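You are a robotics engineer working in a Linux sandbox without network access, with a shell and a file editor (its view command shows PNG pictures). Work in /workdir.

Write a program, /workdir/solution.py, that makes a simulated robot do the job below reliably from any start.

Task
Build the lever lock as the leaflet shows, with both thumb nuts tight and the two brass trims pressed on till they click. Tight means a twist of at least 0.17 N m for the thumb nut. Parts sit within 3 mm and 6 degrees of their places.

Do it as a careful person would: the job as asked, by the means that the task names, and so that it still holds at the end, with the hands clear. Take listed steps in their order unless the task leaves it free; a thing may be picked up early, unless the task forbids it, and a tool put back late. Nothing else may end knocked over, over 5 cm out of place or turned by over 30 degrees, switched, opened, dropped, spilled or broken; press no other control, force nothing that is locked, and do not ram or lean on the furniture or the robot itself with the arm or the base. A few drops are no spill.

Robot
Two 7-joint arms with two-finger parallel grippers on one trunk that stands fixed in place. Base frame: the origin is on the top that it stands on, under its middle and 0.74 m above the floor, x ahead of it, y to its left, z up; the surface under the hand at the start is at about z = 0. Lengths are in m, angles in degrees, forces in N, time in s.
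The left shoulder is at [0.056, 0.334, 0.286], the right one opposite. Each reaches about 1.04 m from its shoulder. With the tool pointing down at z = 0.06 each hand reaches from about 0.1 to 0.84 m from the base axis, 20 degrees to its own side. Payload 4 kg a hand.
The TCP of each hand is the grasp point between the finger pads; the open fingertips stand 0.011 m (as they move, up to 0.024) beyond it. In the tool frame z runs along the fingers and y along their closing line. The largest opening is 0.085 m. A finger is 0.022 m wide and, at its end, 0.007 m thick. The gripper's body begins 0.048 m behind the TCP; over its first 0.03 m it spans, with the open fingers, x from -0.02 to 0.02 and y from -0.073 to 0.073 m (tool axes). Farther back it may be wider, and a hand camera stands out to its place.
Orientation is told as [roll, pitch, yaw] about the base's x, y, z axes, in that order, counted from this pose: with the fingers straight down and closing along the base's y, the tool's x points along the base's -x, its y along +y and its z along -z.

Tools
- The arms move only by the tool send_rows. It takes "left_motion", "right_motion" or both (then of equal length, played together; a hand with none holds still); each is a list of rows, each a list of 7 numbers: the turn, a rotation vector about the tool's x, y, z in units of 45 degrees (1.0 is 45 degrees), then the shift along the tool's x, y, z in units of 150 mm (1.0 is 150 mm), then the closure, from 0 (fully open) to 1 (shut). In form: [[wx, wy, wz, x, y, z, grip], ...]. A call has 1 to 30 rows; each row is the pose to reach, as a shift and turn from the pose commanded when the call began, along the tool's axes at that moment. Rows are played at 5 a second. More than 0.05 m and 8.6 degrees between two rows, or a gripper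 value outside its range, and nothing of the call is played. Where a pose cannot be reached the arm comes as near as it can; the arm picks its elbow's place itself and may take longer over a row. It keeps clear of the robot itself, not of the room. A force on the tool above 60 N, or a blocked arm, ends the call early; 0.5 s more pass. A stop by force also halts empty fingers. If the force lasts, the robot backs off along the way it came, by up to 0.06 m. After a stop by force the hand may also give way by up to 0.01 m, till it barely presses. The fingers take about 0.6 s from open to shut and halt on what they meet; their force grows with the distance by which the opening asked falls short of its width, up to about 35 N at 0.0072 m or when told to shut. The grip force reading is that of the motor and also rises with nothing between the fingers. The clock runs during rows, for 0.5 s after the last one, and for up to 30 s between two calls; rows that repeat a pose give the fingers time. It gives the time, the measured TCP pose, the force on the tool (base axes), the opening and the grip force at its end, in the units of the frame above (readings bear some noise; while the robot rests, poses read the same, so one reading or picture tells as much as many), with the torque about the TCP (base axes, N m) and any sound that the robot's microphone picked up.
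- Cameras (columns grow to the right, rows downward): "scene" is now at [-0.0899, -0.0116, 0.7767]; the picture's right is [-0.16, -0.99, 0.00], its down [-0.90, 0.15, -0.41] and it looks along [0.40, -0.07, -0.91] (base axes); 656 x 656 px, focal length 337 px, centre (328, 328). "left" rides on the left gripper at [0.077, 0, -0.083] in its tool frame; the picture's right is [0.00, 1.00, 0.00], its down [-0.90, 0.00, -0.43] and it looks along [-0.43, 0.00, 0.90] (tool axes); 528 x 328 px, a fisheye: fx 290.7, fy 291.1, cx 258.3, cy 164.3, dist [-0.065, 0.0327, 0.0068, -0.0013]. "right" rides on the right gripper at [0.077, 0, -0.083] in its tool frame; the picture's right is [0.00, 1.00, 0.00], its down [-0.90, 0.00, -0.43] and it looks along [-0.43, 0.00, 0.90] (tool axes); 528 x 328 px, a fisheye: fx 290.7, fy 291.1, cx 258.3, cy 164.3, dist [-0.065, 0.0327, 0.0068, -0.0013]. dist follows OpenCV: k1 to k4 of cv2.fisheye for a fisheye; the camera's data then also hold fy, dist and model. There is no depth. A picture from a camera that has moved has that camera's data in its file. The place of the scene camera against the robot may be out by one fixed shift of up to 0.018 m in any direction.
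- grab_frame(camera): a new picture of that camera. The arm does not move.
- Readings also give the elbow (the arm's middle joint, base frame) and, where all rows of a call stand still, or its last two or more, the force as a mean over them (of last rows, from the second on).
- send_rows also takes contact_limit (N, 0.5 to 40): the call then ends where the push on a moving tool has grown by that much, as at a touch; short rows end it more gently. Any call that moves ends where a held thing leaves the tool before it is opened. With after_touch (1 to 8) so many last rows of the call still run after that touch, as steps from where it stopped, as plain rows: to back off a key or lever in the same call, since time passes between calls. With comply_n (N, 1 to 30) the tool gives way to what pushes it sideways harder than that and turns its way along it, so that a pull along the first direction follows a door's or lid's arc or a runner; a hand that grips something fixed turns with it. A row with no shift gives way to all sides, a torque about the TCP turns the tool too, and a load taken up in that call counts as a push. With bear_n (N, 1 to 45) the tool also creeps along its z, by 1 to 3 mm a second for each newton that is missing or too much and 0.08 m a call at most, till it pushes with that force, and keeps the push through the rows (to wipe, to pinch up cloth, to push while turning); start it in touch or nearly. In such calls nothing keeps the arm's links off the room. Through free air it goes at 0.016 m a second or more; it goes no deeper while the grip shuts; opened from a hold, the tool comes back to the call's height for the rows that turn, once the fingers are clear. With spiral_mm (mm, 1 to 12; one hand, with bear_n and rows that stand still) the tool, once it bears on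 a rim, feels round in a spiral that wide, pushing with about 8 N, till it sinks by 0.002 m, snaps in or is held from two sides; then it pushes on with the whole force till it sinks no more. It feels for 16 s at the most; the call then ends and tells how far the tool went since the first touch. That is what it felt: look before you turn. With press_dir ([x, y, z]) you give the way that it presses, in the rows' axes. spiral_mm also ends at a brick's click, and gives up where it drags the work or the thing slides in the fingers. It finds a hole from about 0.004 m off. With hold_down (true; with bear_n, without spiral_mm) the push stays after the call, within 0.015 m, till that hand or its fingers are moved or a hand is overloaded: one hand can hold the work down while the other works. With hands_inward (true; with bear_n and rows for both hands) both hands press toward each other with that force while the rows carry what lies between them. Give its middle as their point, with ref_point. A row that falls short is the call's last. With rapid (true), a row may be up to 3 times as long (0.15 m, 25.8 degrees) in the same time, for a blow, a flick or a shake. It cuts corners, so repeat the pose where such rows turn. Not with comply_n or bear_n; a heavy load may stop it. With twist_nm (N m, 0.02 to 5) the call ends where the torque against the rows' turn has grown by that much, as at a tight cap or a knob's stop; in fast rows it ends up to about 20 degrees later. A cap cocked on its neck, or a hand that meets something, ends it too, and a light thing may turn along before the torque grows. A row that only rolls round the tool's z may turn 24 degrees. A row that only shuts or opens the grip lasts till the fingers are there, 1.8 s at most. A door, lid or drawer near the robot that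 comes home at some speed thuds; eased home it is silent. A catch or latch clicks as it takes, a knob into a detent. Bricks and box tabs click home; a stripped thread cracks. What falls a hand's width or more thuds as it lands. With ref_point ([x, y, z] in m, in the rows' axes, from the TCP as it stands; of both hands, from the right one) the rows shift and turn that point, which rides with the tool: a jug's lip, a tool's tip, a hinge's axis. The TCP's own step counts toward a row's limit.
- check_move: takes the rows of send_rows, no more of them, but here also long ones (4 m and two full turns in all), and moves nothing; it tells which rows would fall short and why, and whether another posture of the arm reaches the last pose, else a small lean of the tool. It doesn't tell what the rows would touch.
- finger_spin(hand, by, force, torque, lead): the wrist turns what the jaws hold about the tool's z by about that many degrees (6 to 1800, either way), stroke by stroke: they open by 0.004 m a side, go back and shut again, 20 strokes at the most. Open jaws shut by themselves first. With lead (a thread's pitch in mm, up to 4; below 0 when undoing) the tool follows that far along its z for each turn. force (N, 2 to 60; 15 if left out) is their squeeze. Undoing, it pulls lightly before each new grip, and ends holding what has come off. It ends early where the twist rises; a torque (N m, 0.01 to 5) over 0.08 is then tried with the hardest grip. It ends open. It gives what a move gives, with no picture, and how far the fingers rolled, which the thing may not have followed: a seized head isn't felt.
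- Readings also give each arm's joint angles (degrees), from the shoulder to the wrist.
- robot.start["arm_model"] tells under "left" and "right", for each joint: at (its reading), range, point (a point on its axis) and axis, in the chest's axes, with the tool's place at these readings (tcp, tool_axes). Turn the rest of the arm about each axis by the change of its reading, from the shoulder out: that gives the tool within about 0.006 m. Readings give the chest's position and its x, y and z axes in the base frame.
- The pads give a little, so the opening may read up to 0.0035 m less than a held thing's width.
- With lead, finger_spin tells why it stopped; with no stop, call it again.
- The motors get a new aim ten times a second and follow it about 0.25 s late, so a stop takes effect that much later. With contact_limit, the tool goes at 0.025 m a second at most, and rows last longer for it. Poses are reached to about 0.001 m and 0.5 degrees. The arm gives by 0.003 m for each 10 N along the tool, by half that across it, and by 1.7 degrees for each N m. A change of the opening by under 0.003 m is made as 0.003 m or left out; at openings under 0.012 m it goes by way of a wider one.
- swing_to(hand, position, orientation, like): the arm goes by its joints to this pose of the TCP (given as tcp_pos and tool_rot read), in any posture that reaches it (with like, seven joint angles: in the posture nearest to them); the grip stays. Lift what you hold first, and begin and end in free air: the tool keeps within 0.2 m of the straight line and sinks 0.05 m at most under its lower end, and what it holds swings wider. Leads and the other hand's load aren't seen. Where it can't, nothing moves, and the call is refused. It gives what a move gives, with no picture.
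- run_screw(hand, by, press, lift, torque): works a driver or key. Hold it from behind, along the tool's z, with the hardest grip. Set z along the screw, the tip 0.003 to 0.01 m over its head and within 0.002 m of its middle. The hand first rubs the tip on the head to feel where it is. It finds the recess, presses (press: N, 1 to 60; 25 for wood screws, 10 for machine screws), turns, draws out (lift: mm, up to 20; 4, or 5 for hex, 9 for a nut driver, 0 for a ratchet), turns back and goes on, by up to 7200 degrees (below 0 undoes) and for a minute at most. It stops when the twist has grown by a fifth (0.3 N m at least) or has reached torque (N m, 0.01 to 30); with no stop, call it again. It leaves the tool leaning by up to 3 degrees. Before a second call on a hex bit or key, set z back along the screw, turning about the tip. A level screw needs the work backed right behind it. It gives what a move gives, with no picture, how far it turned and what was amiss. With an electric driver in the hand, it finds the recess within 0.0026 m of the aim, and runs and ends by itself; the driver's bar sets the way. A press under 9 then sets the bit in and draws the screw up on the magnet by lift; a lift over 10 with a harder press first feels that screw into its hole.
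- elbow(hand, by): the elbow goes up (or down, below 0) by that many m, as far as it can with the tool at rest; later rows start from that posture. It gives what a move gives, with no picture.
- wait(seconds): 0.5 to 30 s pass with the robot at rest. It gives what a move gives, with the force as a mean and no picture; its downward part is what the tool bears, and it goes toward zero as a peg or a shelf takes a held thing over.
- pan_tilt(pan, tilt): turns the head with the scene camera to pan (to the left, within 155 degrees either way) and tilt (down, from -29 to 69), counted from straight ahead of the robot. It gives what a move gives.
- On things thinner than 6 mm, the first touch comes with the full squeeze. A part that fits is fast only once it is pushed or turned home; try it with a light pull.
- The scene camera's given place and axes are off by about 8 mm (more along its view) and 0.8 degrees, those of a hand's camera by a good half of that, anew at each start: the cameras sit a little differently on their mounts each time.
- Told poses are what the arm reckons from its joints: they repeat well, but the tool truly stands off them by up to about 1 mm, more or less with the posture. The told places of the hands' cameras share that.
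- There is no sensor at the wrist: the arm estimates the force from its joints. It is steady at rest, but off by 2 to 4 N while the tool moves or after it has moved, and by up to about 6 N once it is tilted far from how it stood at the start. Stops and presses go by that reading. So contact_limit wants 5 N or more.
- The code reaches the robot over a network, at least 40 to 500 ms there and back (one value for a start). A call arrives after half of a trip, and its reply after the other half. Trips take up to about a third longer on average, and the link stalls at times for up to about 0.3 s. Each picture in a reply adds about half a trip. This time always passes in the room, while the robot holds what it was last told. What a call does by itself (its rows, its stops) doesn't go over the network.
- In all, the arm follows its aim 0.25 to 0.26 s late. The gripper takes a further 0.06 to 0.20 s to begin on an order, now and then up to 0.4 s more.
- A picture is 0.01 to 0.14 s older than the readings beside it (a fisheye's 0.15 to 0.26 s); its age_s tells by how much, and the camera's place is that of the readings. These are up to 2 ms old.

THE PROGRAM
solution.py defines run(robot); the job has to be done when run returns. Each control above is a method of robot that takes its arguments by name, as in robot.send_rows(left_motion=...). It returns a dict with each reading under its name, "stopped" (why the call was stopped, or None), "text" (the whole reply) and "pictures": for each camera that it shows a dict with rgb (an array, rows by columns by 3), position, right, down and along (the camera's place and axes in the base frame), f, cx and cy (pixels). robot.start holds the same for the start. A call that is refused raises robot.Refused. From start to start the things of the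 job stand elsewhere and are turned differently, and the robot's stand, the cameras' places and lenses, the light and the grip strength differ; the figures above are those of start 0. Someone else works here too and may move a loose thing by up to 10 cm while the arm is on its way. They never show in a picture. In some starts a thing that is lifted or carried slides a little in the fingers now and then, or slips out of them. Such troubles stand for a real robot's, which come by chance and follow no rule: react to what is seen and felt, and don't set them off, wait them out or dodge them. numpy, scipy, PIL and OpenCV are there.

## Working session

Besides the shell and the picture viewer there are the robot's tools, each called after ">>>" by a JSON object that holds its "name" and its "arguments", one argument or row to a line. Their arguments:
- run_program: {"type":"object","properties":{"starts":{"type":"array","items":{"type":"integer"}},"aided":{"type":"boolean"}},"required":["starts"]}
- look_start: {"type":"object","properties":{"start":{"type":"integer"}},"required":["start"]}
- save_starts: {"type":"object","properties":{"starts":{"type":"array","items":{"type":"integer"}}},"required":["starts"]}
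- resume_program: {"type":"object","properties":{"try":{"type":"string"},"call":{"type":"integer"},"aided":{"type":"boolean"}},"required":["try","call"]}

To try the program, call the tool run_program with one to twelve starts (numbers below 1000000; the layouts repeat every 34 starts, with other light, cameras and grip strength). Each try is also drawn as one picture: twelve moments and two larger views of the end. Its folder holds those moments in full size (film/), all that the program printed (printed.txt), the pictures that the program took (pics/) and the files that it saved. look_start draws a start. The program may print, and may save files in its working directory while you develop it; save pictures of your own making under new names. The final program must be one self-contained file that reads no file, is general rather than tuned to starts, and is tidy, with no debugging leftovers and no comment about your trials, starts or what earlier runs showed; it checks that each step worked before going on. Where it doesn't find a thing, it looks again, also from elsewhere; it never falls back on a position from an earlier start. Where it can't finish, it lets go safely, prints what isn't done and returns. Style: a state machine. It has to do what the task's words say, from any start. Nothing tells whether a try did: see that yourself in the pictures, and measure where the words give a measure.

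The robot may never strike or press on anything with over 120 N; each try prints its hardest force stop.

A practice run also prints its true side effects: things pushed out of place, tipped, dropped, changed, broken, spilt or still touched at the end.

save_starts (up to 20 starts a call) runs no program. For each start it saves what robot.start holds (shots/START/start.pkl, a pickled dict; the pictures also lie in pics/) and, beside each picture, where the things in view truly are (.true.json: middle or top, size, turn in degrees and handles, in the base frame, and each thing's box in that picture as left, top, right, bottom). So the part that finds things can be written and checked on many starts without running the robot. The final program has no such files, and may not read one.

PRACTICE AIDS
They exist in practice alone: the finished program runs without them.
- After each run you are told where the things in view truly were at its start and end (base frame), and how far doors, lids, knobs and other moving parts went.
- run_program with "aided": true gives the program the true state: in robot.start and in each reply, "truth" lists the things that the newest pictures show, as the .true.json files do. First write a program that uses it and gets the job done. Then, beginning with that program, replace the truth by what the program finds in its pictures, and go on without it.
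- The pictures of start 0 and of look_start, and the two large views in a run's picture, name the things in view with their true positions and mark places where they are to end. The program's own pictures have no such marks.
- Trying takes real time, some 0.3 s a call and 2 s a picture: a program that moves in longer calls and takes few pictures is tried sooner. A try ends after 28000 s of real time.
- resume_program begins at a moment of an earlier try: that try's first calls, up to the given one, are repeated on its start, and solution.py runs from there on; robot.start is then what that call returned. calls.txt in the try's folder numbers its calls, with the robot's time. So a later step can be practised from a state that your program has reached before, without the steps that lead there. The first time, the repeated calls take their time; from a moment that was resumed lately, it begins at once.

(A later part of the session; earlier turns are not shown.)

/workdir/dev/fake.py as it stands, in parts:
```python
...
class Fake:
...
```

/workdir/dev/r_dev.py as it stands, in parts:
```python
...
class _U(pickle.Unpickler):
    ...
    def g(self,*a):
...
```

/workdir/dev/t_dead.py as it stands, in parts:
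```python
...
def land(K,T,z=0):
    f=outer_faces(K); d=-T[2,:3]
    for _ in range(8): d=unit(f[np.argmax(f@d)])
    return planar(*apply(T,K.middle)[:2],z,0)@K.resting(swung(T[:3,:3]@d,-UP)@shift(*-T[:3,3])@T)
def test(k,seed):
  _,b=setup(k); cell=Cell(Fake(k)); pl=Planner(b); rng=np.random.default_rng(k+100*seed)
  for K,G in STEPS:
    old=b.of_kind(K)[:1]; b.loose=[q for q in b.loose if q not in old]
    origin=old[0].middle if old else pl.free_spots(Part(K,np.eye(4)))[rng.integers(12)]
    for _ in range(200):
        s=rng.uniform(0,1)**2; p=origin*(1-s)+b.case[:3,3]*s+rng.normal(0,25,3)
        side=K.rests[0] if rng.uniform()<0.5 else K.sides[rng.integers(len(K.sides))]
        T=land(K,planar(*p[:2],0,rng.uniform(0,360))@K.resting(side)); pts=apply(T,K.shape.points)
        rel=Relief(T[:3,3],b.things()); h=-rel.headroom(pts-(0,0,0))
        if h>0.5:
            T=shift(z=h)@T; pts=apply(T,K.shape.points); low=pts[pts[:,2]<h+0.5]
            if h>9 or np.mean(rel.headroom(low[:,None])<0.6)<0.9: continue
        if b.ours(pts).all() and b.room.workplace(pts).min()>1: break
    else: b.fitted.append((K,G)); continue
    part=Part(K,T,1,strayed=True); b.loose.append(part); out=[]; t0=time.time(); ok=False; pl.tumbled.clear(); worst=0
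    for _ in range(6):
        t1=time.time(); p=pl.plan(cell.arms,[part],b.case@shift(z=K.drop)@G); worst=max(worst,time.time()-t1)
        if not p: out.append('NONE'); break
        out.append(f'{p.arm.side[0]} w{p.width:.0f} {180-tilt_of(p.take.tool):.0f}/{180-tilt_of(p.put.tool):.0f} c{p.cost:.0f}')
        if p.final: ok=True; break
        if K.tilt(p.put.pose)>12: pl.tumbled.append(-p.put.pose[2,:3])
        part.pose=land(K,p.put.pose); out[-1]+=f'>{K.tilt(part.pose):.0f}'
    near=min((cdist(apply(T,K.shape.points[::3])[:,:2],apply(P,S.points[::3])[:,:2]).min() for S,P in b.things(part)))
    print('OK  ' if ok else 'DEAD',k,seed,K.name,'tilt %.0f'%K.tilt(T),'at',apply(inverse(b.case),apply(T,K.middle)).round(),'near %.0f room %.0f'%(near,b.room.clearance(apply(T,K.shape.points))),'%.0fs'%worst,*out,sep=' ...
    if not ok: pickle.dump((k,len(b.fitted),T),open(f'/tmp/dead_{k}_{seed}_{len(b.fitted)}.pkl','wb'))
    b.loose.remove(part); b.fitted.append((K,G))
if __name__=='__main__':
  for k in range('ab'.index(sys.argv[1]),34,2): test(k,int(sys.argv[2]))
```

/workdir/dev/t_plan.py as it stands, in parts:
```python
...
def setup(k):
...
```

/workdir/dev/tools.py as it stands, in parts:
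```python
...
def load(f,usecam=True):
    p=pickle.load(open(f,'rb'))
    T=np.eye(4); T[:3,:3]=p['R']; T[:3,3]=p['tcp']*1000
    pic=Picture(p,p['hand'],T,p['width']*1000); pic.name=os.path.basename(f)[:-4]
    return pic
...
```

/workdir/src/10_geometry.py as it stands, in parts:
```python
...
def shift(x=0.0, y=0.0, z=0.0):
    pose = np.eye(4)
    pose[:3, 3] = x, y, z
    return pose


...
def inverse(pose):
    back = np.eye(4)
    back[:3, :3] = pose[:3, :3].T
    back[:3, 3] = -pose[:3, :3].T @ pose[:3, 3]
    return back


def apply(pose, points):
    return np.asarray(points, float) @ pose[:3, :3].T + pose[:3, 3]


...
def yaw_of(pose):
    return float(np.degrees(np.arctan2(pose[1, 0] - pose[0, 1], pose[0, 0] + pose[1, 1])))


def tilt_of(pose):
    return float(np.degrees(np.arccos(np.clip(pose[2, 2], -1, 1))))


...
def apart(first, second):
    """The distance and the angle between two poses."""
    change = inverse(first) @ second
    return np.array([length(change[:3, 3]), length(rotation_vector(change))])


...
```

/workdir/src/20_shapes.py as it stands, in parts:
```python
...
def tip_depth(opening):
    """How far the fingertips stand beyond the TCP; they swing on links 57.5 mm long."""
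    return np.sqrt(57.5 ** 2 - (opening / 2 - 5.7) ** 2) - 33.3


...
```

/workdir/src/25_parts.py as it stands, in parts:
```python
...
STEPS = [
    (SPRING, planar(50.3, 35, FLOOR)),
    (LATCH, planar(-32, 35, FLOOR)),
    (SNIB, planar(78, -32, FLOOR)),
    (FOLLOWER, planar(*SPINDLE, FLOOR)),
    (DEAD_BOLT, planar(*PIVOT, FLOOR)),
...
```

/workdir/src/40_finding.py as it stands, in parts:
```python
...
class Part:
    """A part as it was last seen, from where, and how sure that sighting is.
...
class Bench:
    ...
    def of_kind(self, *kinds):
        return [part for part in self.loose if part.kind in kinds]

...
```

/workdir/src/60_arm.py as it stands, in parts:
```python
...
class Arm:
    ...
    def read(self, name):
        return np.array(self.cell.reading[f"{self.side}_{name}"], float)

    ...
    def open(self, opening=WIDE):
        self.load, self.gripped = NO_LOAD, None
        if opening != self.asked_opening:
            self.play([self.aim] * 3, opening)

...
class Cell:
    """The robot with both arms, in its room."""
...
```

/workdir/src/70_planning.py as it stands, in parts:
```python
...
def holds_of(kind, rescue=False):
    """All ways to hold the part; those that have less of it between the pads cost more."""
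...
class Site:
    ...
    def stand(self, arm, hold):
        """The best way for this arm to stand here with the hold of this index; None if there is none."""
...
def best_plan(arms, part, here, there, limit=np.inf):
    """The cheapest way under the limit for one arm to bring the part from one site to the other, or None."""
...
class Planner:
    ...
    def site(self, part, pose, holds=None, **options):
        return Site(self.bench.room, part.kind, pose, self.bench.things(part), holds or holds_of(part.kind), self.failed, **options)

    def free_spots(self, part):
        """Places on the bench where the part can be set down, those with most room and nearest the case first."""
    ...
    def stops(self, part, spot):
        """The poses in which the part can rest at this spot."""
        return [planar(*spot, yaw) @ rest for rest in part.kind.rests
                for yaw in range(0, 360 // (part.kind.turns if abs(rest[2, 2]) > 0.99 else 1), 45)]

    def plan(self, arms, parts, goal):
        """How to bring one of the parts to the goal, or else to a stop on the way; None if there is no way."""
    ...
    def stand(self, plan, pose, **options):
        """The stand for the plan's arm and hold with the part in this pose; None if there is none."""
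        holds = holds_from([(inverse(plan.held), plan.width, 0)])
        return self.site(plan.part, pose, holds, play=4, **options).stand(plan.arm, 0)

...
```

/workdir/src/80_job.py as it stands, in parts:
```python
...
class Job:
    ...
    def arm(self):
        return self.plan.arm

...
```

View /workdir/v/m.png

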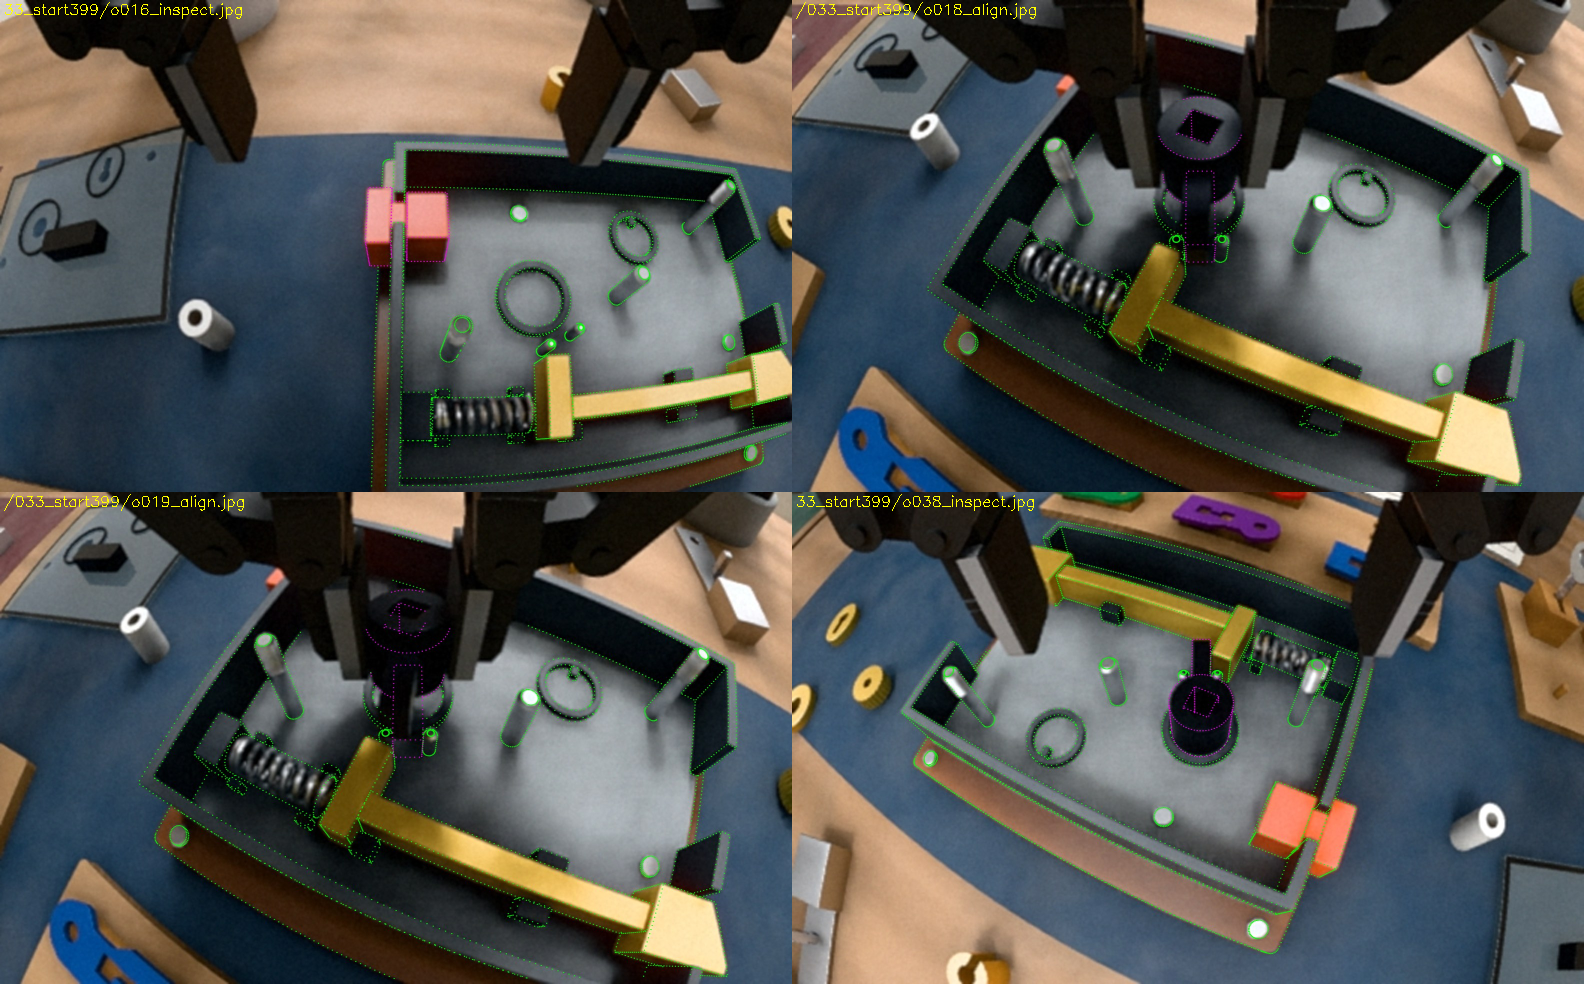

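```bash
cd /workdir; for s in 385 389 396 401; do echo == $s; ls runs/033_start$s | wc -l; tail -4 runs/033_start$s/log.txt | cut -c1-160; grep -c TROUBLE runs/033_start$s/log.txt; ls -la --time-style=full-iso runs/033_start$s/log.txt; done; for s in 377 379 393 394 399 400; do ls -la --time-style=full-iso runs/033_start$s/log.txt; done; df -h /workdir | tail -1; free -m
```

```text
== 385
33
148 324s >> note_done 3
148 324s >> choose 4
148 324s plan dead bolt left 2.95 True 0.00 0.00 0.06 0.88 28 0.00
148 324s >> approach 4
0
-rw-r--r-- 1 agent agent 3166 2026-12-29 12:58:04.566836523 +0000 runs/033_start385/log.txt
== 389
32
131 284s plan dead bolt right 5.57 True 0.00 0.00 0.91 0.66 5 0.00
131 284s >> approach 4
137 301s close look 0.76 [0.06 -0.62 -0.00] [0.00 0.00 -0.08] 0
137 301s >> grasp 4
0
-rw-r--r-- 1 agent agent 3124 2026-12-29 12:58:05.819270620 +0000 runs/033_start389/log.txt
== 396
39
194 329s align 0.60 [-0.26 0.50 0.73] held [0.47 -0.14 -0.30] [0.05 -0.28 -0.19]
194 329s >> insert 5
196 336s insert [0.03 0.46 -2.58] [1.40 -1.10 0.70]
196 336s >> release 5
0
-rw-r--r-- 1 agent agent 4123 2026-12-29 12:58:04.219270553 +0000 runs/033_start396/log.txt
== 401
13
15 114s close look 0.56 [0.99 -3.43 0.00] [0.00 -0.00 0.25] 0
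15 114s cpu 304.25
15 114s >> choose 0
15 114s >> examine 0
0
-rw-r--r-- 1 agent agent 599 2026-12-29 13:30:16.031352033 +0000 runs/033_start401/log.txt
-rw-r--r-- 1 agent agent 19614 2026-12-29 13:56:52.755451069 +0000 runs/033_start377/log.txt
-rw-r--r-- 1 agent agent 20385 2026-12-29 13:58:47.494566926 +0000 runs/033_start379/log.txt
-rw-r--r-- 1 agent agent 19632 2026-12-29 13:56:55.565628999 +0000 runs/033_start393/log.txt
-rw-r--r-- 1 agent agent 20649 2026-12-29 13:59:36.056814891 +0000 runs/033_start394/log.txt
-rw-r--r-- 1 agent agent 57015 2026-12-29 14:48:43.288996714 +0000 runs/033_start399/log.txt
-rw-r--r-- 1 agent agent 18638 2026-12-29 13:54:30.288329308 +0000 runs/033_start400/log.txt
/dev/vda        252G   16G   66G  19% /
               total        used        free      shared  buff/cache   available
Mem:            3984         396        1917          13        1949        3588
Swap:              0           0           0
```

```bash
cd /workdir; cat runs/033_start401/log.txt; ls -la --time-style=full-iso runs/033_start401 runs/033_start401/st; for s in 181 195 196; do echo == $s; tail -3 runs/027_start$s/log.txt | cut -c1-150;  ls -la --time-style=full-iso runs/027_start$s/log.txt; done; grep -h " cpu " runs/031_*/log.txt runs/033_*/log.txt | awk '{print $4}' | sort -n | tail -12 | tr '\n' ' '; dmesg 2>/dev/null | tail -3
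```

```text
0 0s >> find_case 
2 18s case [291.77 -110.31 -0.27] -90.13 0.81
2 18s cpu 25.37
2 18s >> survey 0
4 36s scan 621 212 ['key board', 'spring', 'sleeve', 'clear plate', 'round trim', 'key', 'knob']
6 48s scan 409 136 ['sleeve', 'round trim']
8 59s scan 273 94 ['sleeve', 'round trim']
10 68s scan 179 80 ['sleeve']
12 74s scan 99 34 []
12 74s cpu 24.24
12 74s >> choose 0
12 74s plan spring right 9.71 False 10.00 10.00 2.46 0.95 32.00 0.00
12 74s cpu 28.08
12 74s >> approach 0
15 114s close look 0.56 [0.99 -3.43 0.00] [0.00 -0.00 0.25] 0
15 114s cpu 304.25
15 114s >> choose 0
15 114s >> examine 0
runs/033_start401:
total 3772
drwxr-xr-x   3 agent agent   4096 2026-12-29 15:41:50.423874536 +0000 .
drwxr-xr-x 155 agent agent   4096 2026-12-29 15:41:47.479874428 +0000 ..
-rw-r--r--   1 agent agent    607 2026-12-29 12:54:25.502969627 +0000 aims.txt
-rw-r--r--   1 agent agent    599 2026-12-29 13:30:16.031352033 +0000 log.txt
-rw-r--r--   1 agent agent 522159 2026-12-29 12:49:16.348225362 +0000 p001_find_case.pkl
-rw-r--r--   1 agent agent 522159 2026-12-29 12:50:42.200277168 +0000 p002_survey.pkl
-rw-r--r--   1 agent agent 522159 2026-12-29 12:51:28.163253848 +0000 p003_survey.pkl
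-rw-r--r--   1 agent agent 522158 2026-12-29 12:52:07.728969123 +0000 p004_survey.pkl
-rw-r--r--   1 agent agent 522158 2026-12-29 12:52:33.310108260 +0000 p005_survey.pkl
-rw-r--r--   1 agent agent 522159 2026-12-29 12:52:43.024005748 +0000 p006_survey.pkl
-rw-r--r--   1 agent agent 522159 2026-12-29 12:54:27.536870601 +0000 p007_approach.pkl
-rw-r--r--   1 agent agent      0 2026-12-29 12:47:58.905018570 +0000 printed.txt
-rw-r--r--   1 agent agent 156580 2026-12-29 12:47:58.584672931 +0000 solution.py
drwxr-xr-x   2 agent agent   4096 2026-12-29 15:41:51.387874571 +0000 st
-rw-r--r--   1 agent agent   8328 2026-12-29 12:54:27.279261403 +0000 text.txt

runs/033_start401/st:
total 11228
drwxr-xr-x 2 agent agent    4096 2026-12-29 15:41:51.387874571 +0000 .
drwxr-xr-x 3 agent agent    4096 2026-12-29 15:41:50.423874536 +0000 ..
-rw-r--r-- 1 agent agent 4521327 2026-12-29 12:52:44.635257073 +0000 0.5429_0.1388_73.9.pkl
-rw-r--r-- 1 agent agent 5044998 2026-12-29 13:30:16.026048450 +0000 0.5430_0.3228_113.5.pkl
-rw-r--r-- 1 agent agent 1918494 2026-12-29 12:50:25.270117859 +0000 0.8799_0.4000_17.8.pkl
== 181
318 685s >> release 3
322 691s >> choose 3
322 691s >> examine 3
-rw-r--r-- 1 agent agent 6366 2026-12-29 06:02:02.144042330 +0000 runs/027_start181/log.txt
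== 195
350 666s >> note_slip 9
352 669s >> choose 9
352 669s >> examine 9
-rw-r--r-- 1 agent agent 8445 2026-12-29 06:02:07.715746155 +0000 runs/027_start195/log.txt
== 196
341 651s >> insert 7
343 656s insert [0.24 -0.21 -1.87] [1.90 0.90 0.40]
343 656s >> release 7
-rw-r--r-- 1 agent agent 7892 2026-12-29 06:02:21.202218498 +0000 runs/027_start196/log.txt
47.50 53.97 56.98 58.03 61.30 117.62 138.23 138.72 174.76 192.40 193.74 304.25 
```

```bash
cd /workdir; cat > /tmp/ta.py <<'E'
src=open('/workdir/dev/t_dead.py').read(); exec(src[:src.index("def test")])
def restore(f):
    k,n,T=pickle.load(open(f,'rb')); _,b=setup(k); cell=Cell(Fake(k)); pl=Planner(b)
    for K,G in STEPS[:n+1]:
        old=b.of_kind(K)[:1]; b.loose=[q for q in b.loose if q not in old]
    b.fitted=list(STEPS[:n]); K,G=STEPS[n]; part=Part(K,T,1,strayed=True); b.loose.append(part)
    return b,cell,pl,part,K,b.case@shift(z=K.drop)@G
if __name__=='__main__':
  for f in sys.argv[1:]:
    b,cell,pl,part,K,goal=restore(f)
    for _ in range(4):
        t=time.time(); p=pl.plan(cell.arms,[part],goal)
        if not p: print('NONE'); break
        there=pl.site(part,goal,seat=True); d=best_plan(cell.arms,part,pl.site(part,part.pose),there)
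        print('%.1fs'%(time.time()-t),p.arm.side,p.final,'cost %.1f'%p.cost,'take',p.take.cost,p.take.opening,'put',p.put.cost,apply(inverse(b.case),apply(p.put.pose,K.middle)),round(yaw_of(p.put.pose)),'| direct',d and (d.arm.side,round(d.cost,1),d.take.cost,d.put.cost,d.take.opening))
        if p.final: break
        part.pose=land(K,p.put.pose)
        print('   moved by landing',apart(part.pose,p.put.pose))
E
OMP_NUM_THREADS=1 python /tmp/ta.py /tmp/dead_16_0_5.pkl /tmp/dead_22_0_7.pkl /tmp/dead_2_0_6.pkl
```

```text
1.5s left False cost 3.8 take 0.005146479245330475 73.0 put 0.017256503283028447 [-250.   20.    2.] 135 | direct None
   moved by landing [0. 0.]
2.4s left False cost 2.0 take 0.21488680062433907 36.0 put 0.9701689479899259 [-190.  -40.    2.] -90 | direct None
   moved by landing [0. 0.]
2.2s left False cost 2.5 take 0.6876828921911936 36.0 put 0.5772674959904849 [-190.  -40.    2.] -135 | direct None
   moved by landing [0. 0.]
2.2s left False cost 2.4 take 0.5772873621828316 36.0 put 0.5772674959904849 [-190.  -40.    2.] -135 | direct None
   moved by landing [0. 0.]
2.3s left False cost 3.8 take 0.6288659435764384 12.5 put 4.828032782890932 [-160.   -130.     11.41] -135 | direct None
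   moved by landing [ 9.72 48.  ]
1.9s left False cost 5.5 take 1.81594956073194 36.0 put 1.737028487591619 [-160. -130.    2.] -90 | direct None
   moved by landing [0. 0.]
2.0s left False cost 5.4 take 1.6788044978501038 36.0 put 1.678803343751098 [-160. -130.    2.] -90 | direct None
   moved by landing [0. 0.]
2.0s left False cost 5.4 take 1.6788044978501038 36.0 put 1.678803343751098 [-160. -130.    2.] -90 | direct None
   moved by landing [0. 0.]
2.4s left False cost 2.3 take 0.48272162101723365 32.0 put 0.2386160545978963 [-190.  -10.    2.] -135 | direct None
   moved by landing [0. 0.]
2.5s left False cost 2.0 take 0.23863550476319312 36.0 put 0.2386160545978963 [-190.  -10.    2.] -135 | direct None
   moved by landing [0. 0.]
2.5s left False cost 2.0 take 0.23863550476319312 36.0 put 0.2386160545978963 [-190.  -10.    2.] -135 | direct None
   moved by landing [0. 0.]
2.5s left False cost 2.0 take 0.23863550476319312 36.0 put 0.2386160545978963 [-190.  -10.    2.] -135 | direct None
   moved by landing [0. 0.]
```

```bash
cd /workdir; cat > /tmp/tb.py <<'E'
src=open('/tmp/ta.py').read(); exec(src[:src.index("if __name__")])
for f in sys.argv[1:]:
    b,cell,P,part,K,goal=restore(f); arms=cell.arms; print(f,b.case[:2,3],yaw_of(b.case))
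    spot=P.free_spots(part)[0]; part.pose=P.stops(part,spot)[0]
    there=P.site(part,goal,seat=True); H=holds_of(K)
    def desc(h):
        T=H.tools[h]; g=inverse(T)@np.r_[-36,0,4,1]
        return '(%.0f,%s%.0f,a%.1f,d%.1f)'%(180-tilt_of(T),'+-'[int(T[0,2]<0)],T[0,0],g[0],tip_depth(26)-g[2])
    for arm in arms:
        a=[h for h in range(len(H.costs)) if np.isfinite(there.floors[h]) and there.stand(arm,h)]
        print(arm.side,len(a),' seat:',' '.join(desc(h) for h in a)[:900])
    here=P.site(part,part.pose)
    print('bench',' '.join(desc(h) for h in np.flatnonzero(np.isfinite(here.floors)))[:1500])
E
OMP_NUM_THREADS=1 python /tmp/tb.py /tmp/dead_16_0_5.pkl /tmp/dead_22_0_7.pkl /tmp/dead_2_0_6.pkl; sed -n 1,47p src/20_shapes.py
```

```text
/tmp/dead_16_0_5.pkl [242.79 340.43] -90.28756034483432
left 59  seat: (28,+-1,a4.0,d7.0) (28,+-1,a7.5,d7.0) (28,+-1,a4.0,d5.5) (28,+-1,a7.5,d5.5) (28,+-1,a0.0,d4.0) (28,+-1,a4.0,d4.0) (28,+-1,a7.5,d4.0) (28,+-1,a-0.0,d2.9) (28,+-1,a4.0,d2.9) (28,+-1,a7.5,d2.9) (36,+-1,a4.0,d7.0) (36,+-1,a7.5,d7.0) (36,+-1,a4.0,d5.5) (36,+-1,a7.5,d5.5) (36,+-1,a4.0,d4.0) (36,+-1,a7.5,d4.0) (36,+-1,a4.0,d2.9) (36,+-1,a7.5,d2.9) (44,+-1,a7.5,d7.0) (44,+-1,a7.5,d5.5) (44,+-1,a4.0,d4.0) (44,+-1,a7.5,d4.0) (44,+-1,a4.0,d2.9) (44,+-1,a7.5,d2.9) (52,+-1,a7.5,d2.9) (52,--1,a-4.0,d7.0) (52,--1,a-7.5,d7.0) (52,--1,a-4.0,d5.5) (52,--1,a-7.5,d5.5) (52,--1,a-4.0,d4.0) (52,--1,a-7.5,d4.0) (52,--1,a-4.0,d2.9) (52,--1,a-7.5,d2.9) (60,--1,a-7.5,d2.9) (28,+1,a-4.0,d7.0) (28,+1,a-7.5,d7.0) (28,+1,a-4.0,d5.5) (28,+1,a-7.5,d5.5) (28,+1,a-0.0,d4.0) (28,+1,a-4.0,d4.0) (28,+1,a-7.5,d4.0) (28,+1,a-0.0,d2.9) (28,+1,a-4.0,d2.9) (28,+1,a-7.5,d2.9) (36,+1,a-4.0,d7.0) (36,+1,a-7.5,d7.0) (36,+1,a-4.0,d5.
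right 111  seat: (10,--1,a-0.0,d7.0) (10,--1,a-4.0,d7.0) (10,--1,a0.0,d5.5) (10,--1,a-4.0,d5.5) (10,--1,a-0.0,d4.0) (10,--1,a-4.0,d4.0) (10,--1,a4.0,d4.0) (10,--1,a7.5,d4.0) (10,--1,a0.0,d2.9) (10,--1,a-4.0,d2.9) (10,--1,a4.0,d2.9) (10,--1,a7.5,d2.9) (15,--1,a0.0,d7.0) (15,--1,a-4.0,d7.0) (15,--1,a0.0,d5.5) (15,--1,a-4.0,d5.5) (15,--1,a0.0,d4.0) (15,--1,a-4.0,d4.0) (15,--1,a0.0,d2.9) (15,--1,a-4.0,d2.9) (15,--1,a4.0,d2.9) (20,--1,a-4.0,d7.0) (20,--1,a0.0,d5.5) (20,--1,a-4.0,d5.5) (20,--1,a0.0,d4.0) (20,--1,a-4.0,d4.0) (20,--1,a0.0,d2.9) (20,--1,a-4.0,d2.9) (28,--1,a-4.0,d7.0) (28,--1,a-4.0,d5.5) (28,--1,a0.0,d4.0) (28,--1,a-4.0,d4.0) (28,--1,a0.0,d2.9) (28,--1,a-4.0,d2.9) (36,--1,a-4.0,d7.0) (36,--1,a-4.0,d5.5) (36,--1,a0.0,d4.0) (36,--1,a-4.0,d4.0) (36,--1,a-7.5,d4.0) (36,--1,a0.0,d2.9) (36,--1,a-4.0,d2.9) (36,--1,a-7.5,d2.9) (44,--1,a-4.0,d7.0) (44,--1,a-7.5,d7.0) (44,--1,a-4.0,d5.5) (44,--1,a-7.5,d5.5
bench (0,+-1,a0.0,d4.0) (0,+-1,a-4.0,d4.0) (0,+-1,a4.0,d4.0) (0,+-1,a-7.5,d4.0) (0,+-1,a7.5,d4.0) (0,+-1,a0.0,d2.9) (0,+-1,a-4.0,d2.9) (0,+-1,a4.0,d2.9) (0,+-1,a-7.5,d2.9) (0,+-1,a7.5,d2.9) (5,+-1,a0.0,d2.9) (5,+-1,a4.0,d2.9) (5,+-1,a7.5,d2.9) (5,--1,a0.0,d2.9) (5,--1,a-4.0,d2.9) (5,--1,a-7.5,d2.9) (10,+-1,a7.5,d2.9) (10,--1,a-7.5,d2.9) (15,+-1,a7.5,d2.9) (15,--1,a-7.5,d2.9) (20,+-1,a7.5,d2.9) (20,--1,a-7.5,d2.9) (0,-1,a0.0,d4.0) (0,-1,a-4.0,d4.0) (0,-1,a4.0,d4.0) (0,-1,a-7.5,d4.0) (0,-1,a7.5,d4.0) (0,-1,a0.0,d2.9) (0,-1,a-4.0,d2.9) (0,-1,a4.0,d2.9) (0,-1,a-7.5,d2.9) (0,-1,a7.5,d2.9) (5,-1,a0.0,d2.9) (5,-1,a4.0,d2.9) (5,-1,a7.5,d2.9) (5,+1,a0.0,d2.9) (5,+1,a-4.0,d2.9) (5,+1,a-7.5,d2.9) (10,-1,a7.5,d2.9) (10,+1,a-7.5,d2.9) (15,-1,a7.5,d2.9) (15,+1,a-7.5,d2.9) (20,-1,a7.5,d2.9) (20,+1,a-7.5,d2.9)
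/tmp/dead_22_0_7.pkl [243.16 339.99] -90.1463199603632
left 43  seat: (28,+-1,a7.5,d5.5) (28,+-1,a4.0,d4.0) (28,+-1,a7.5,d4.0) (28,+-1,a4.0,d2.9) (28,+-1,a7.5,d2.9) (36,+-1,a7.5,d5.5) (36,+-1,a7.5,d4.0) (36,+-1,a4.0,d2.9) (36,+-1,a7.5,d2.9) (44,+-1,a7.5,d5.5) (44,+-1,a7.5,d4.0) (44,+-1,a4.0,d2.9) (44,+-1,a7.5,d2.9) (52,+-1,a7.5,d5.5) (52,+-1,a7.5,d4.0) (52,+-1,a7.5,d2.9) (52,--1,a-7.5,d5.5) (52,--1,a-7.5,d4.0) (52,--1,a-7.5,d2.9) (60,+-0,a7.5,d5.5) (60,+-0,a7.5,d4.0) (60,+-0,a7.5,d2.9) (60,--1,a-7.5,d4.0) (60,--1,a-7.5,d2.9) (28,+1,a-7.5,d5.5) (28,+1,a-4.0,d4.0) (28,+1,a-7.5,d4.0) (28,+1,a-4.0,d2.9) (28,+1,a-7.5,d2.9) (36,+1,a-7.5,d5.5) (36,+1,a-7.5,d4.0) (36,+1,a-4.0,d2.9) (36,+1,a-7.5,d2.9) (44,+1,a-7.5,d5.5) (44,+1,a-7.5,d4.0) (44,+1,a-4.0,d2.9) (44,+1,a-7.5,d2.9) (52,+1,a-7.5,d5.5) (52,+1,a-7.5,d4.0) (52,+1,a-7.5,d2.9) (60,+1,a-7.5,d5.5) (60,+1,a-7.5,d4.0) (60,+1,a-7.5,d2.9)
right 69  seat: (10,--1,a-0.0,d4.0) (10,--1,a-4.0,d4.0) (10,--1,a-7.5,d4.0) (10,--1,a0.0,d2.9) (10,--1,a-4.0,d2.9) (10,--1,a4.0,d2.9) (10,--1,a-7.5,d2.9) (10,--1,a7.5,d2.9) (15,--1,a-4.0,d4.0) (15,--1,a-7.5,d4.0) (15,--1,a0.0,d2.9) (15,--1,a-4.0,d2.9) (15,--1,a-7.5,d2.9) (20,--1,a-7.5,d5.5) (20,--1,a-4.0,d4.0) (20,--1,a-7.5,d4.0) (20,--1,a0.0,d2.9) (20,--1,a-4.0,d2.9) (20,--1,a-7.5,d2.9) (28,--1,a-7.5,d5.5) (28,--1,a-4.0,d4.0) (28,--1,a-7.5,d4.0) (28,--1,a-4.0,d2.9) (28,--1,a-7.5,d2.9) (36,--1,a-7.5,d5.5) (36,--1,a-7.5,d4.0) (36,--1,a-4.0,d2.9) (36,--1,a-7.5,d2.9) (44,--1,a-7.5,d5.5) (44,--1,a-7.5,d4.0) (44,--1,a-4.0,d2.9) (44,--1,a-7.5,d2.9) (52,--1,a-7.5,d5.5) (52,--1,a-7.5,d4.0) (52,--1,a-7.5,d2.9) (60,--1,a-7.5,d4.0) (60,--1,a-7.5,d2.9) (10,-1,a0.0,d4.0) (10,-1,a4.0,d4.0) (10,-1,a7.5,d4.0) (10,-1,a0.0,d2.9) (10,-1,a-4.0,d2.9) (10,-1,a4.0,d2.9) (10,-1,a-7.5,d2.9) (10,-1,a7.5,d2.9) (15,-1,a4.0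,d4.0) (
bench (0,+-1,a0.0,d4.0) (0,+-1,a-4.0,d4.0) (0,+-1,a4.0,d4.0) (0,+-1,a-7.5,d4.0) (0,+-1,a7.5,d4.0) (0,+-1,a0.0,d2.9) (0,+-1,a-4.0,d2.9) (0,+-1,a4.0,d2.9) (0,+-1,a-7.5,d2.9) (0,+-1,a7.5,d2.9) (5,+-1,a0.0,d2.9) (5,+-1,a4.0,d2.9) (5,+-1,a7.5,d2.9) (5,--1,a0.0,d2.9) (5,--1,a-4.0,d2.9) (5,--1,a-7.5,d2.9) (10,+-1,a7.5,d2.9) (10,--1,a-7.5,d2.9) (15,+-1,a7.5,d2.9) (15,--1,a-7.5,d2.9) (20,+-1,a7.5,d2.9) (20,--1,a-7.5,d2.9) (0,-1,a0.0,d4.0) (0,-1,a-4.0,d4.0) (0,-1,a4.0,d4.0) (0,-1,a-7.5,d4.0) (0,-1,a7.5,d4.0) (0,-1,a0.0,d2.9) (0,-1,a-4.0,d2.9) (0,-1,a4.0,d2.9) (0,-1,a-7.5,d2.9) (0,-1,a7.5,d2.9) (5,-1,a0.0,d2.9) (5,-1,a4.0,d2.9) (5,-1,a7.5,d2.9) (5,+1,a0.0,d2.9) (5,+1,a-4.0,d2.9) (5,+1,a-7.5,d2.9) (10,-1,a7.5,d2.9) (10,+1,a-7.5,d2.9) (15,-1,a7.5,d2.9) (15,+1,a-7.5,d2.9) (20,-1,a7.5,d2.9) (20,+1,a-7.5,d2.9)
/tmp/dead_2_0_6.pkl [242.47 340.43] -90.12778037068433
left 41  seat: (28,+-1,a7.5,d5.5) (28,+-1,a4.0,d4.0) (28,+-1,a7.5,d4.0) (28,+-1,a4.0,d2.9) (28,+-1,a7.5,d2.9) (36,+-1,a7.5,d5.5) (36,+-1,a7.5,d4.0) (36,+-1,a4.0,d2.9) (36,+-1,a7.5,d2.9) (44,+-1,a7.5,d5.5) (44,+-1,a7.5,d4.0) (44,+-1,a4.0,d2.9) (44,+-1,a7.5,d2.9) (52,+-1,a7.5,d5.5) (52,+-1,a7.5,d4.0) (52,+-1,a7.5,d2.9) (52,--1,a-7.5,d5.5) (52,--1,a-7.5,d4.0) (52,--1,a-7.5,d2.9) (60,+-0,a7.5,d4.0) (60,+-0,a7.5,d2.9) (60,--1,a-7.5,d4.0) (60,--1,a-7.5,d2.9) (28,+1,a-7.5,d5.5) (28,+1,a-4.0,d4.0) (28,+1,a-7.5,d4.0) (28,+1,a-4.0,d2.9) (28,+1,a-7.5,d2.9) (36,+1,a-7.5,d5.5) (36,+1,a-7.5,d4.0) (36,+1,a-4.0,d2.9) (36,+1,a-7.5,d2.9) (44,+1,a-7.5,d5.5) (44,+1,a-7.5,d4.0) (44,+1,a-4.0,d2.9) (44,+1,a-7.5,d2.9) (52,+1,a-7.5,d5.5) (52,+1,a-7.5,d4.0) (52,+1,a-7.5,d2.9) (60,+1,a-7.5,d4.0) (60,+1,a-7.5,d2.9)
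right 57  seat: (10,--1,a-0.0,d4.0) (10,--1,a-4.0,d4.0) (10,--1,a0.0,d2.9) (10,--1,a-4.0,d2.9) (10,--1,a4.0,d2.9) (10,--1,a7.5,d2.9) (15,--1,a-4.0,d4.0) (15,--1,a0.0,d2.9) (15,--1,a-4.0,d2.9) (20,--1,a-4.0,d4.0) (20,--1,a0.0,d2.9) (20,--1,a-4.0,d2.9) (20,--1,a-7.5,d2.9) (28,--1,a-7.5,d5.5) (28,--1,a-4.0,d4.0) (28,--1,a-7.5,d4.0) (28,--1,a-4.0,d2.9) (28,--1,a-7.5,d2.9) (36,--1,a-7.5,d5.5) (36,--1,a-7.5,d4.0) (36,--1,a-4.0,d2.9) (36,--1,a-7.5,d2.9) (44,--1,a-7.5,d5.5) (44,--1,a-7.5,d4.0) (44,--1,a-4.0,d2.9) (44,--1,a-7.5,d2.9) (52,--1,a-7.5,d5.5) (52,--1,a-7.5,d4.0) (52,--1,a-7.5,d2.9) (60,--1,a-7.5,d4.0) (60,--1,a-7.5,d2.9) (10,-1,a0.0,d4.0) (10,-1,a4.0,d4.0) (10,-1,a0.0,d2.9) (10,-1,a-4.0,d2.9) (10,-1,a4.0,d2.9) (10,-1,a-7.5,d2.9) (15,-1,a4.0,d4.0) (15,-1,a-0.0,d2.9) (15,-1,a4.0,d2.9) (20,-1,a4.0,d4.0) (20,-1,a-0.0,d2.9) (20,-1,a4.0,d2.9) (20,-1,a7.5,d2.9) (28,-1,a7.5,d5.5) (28,-1,a4.0,d4.0) (28,-1,a7.5
bench (0,+-1,a0.0,d4.0) (0,+-1,a-4.0,d4.0) (0,+-1,a4.0,d4.0) (0,+-1,a-7.5,d4.0) (0,+-1,a7.5,d4.0) (0,+-1,a0.0,d2.9) (0,+-1,a-4.0,d2.9) (0,+-1,a4.0,d2.9) (0,+-1,a-7.5,d2.9) (0,+-1,a7.5,d2.9) (5,+-1,a0.0,d2.9) (5,+-1,a4.0,d2.9) (5,+-1,a7.5,d2.9) (5,--1,a0.0,d2.9) (5,--1,a-4.0,d2.9) (5,--1,a-7.5,d2.9) (10,+-1,a7.5,d2.9) (10,--1,a-7.5,d2.9) (15,+-1,a7.5,d2.9) (15,--1,a-7.5,d2.9) (20,+-1,a7.5,d2.9) (20,--1,a-7.5,d2.9) (0,-1,a0.0,d4.0) (0,-1,a-4.0,d4.0) (0,-1,a4.0,d4.0) (0,-1,a-7.5,d4.0) (0,-1,a7.5,d4.0) (0,-1,a0.0,d2.9) (0,-1,a-4.0,d2.9) (0,-1,a4.0,d2.9) (0,-1,a-7.5,d2.9) (0,-1,a7.5,d2.9) (5,-1,a0.0,d2.9) (5,-1,a4.0,d2.9) (5,-1,a7.5,d2.9) (5,+1,a0.0,d2.9) (5,+1,a-4.0,d2.9) (5,+1,a-7.5,d2.9) (10,-1,a7.5,d2.9) (10,+1,a-7.5,d2.9) (15,-1,a7.5,d2.9) (15,+1,a-7.5,d2.9) (20,-1,a7.5,d2.9) (20,+1,a-7.5,d2.9)


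# ----------------------------------------------------------------------------------------------
# The gripper, in the tool's axes
# ----------------------------------------------------------------------------------------------

WIDE = 85.2
DOWN = turn(y=180)
CAMERA_MOUNT = shift(77, 0, -83) @ turn(y=-25.5) @ turn(z=90)


def tip_depth(opening):
    """How far the fingertips stand beyond the TCP; they swing on links 57.5 mm long."""
    return np.sqrt(57.5 ** 2 - (opening / 2 - 5.7) ** 2) - 33.3


def finger_poses(tool, opening):
    return [tool @ turn(z=side) @ shift(0, opening / 2, tip_depth(opening)) for side in (0, 180)]


# One finger, from the middle of its pad's end, a little larger than life: what it may hide.
FINGER = Shape(block(-12, 12, -0.8, 8.5, -39, 1), block(-9, 9, 8, 14.5, -42, -4),
               block(-21, 21, -8, 35, -62, -37), spacing=5)


# The same finger and the rest of the hand as they are: what they may touch.
FINGER_BODY = Shape(block(-11, 11, 0, 3.7, -38, 0), block(-11, 11, 3.7, 7.5, -38, 0),
                    block(-7.5, 7.5, 7.5, 13.5, -40, -6), block(-19.5, 19.5, -4, 33, -60, -40), spacing=3)
HAND_BODY = Shape(block(-20, 20, -45, 45, -60, -49), block(-20, 20, -8, 8, -60, -49), disc(0, 0, 38, -133, -70),
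                  block(30, 99, -14, 14, -115, -83), block(-56, -30, -17, 17, -121, -83),
                  block(30, 84, -46, 46, -175, -132), spacing=8)


@functools.cache
def hand_points(*openings):
    """Points on the hand, with its fingers at each of these openings."""
    fingers = [apply(pose, FINGER_BODY.points) for opening in openings for pose in finger_poses(np.eye(4), opening)]
    return np.concatenate([HAND_BODY.points, *fingers])


@functools.cache
def hand_corners(opening):
    """The forward corners of the blocks of hand and fingers."""
    finger, body = (np.concatenate([rings[1] for rings, _ in shape.solids if len(rings[1]) == 4])
                    for shape in (FINGER_BODY, HAND_BODY))
    return np.concatenate([body, *(apply(pose, finger) for pose in finger_poses(np.eye(4), opening))])
```

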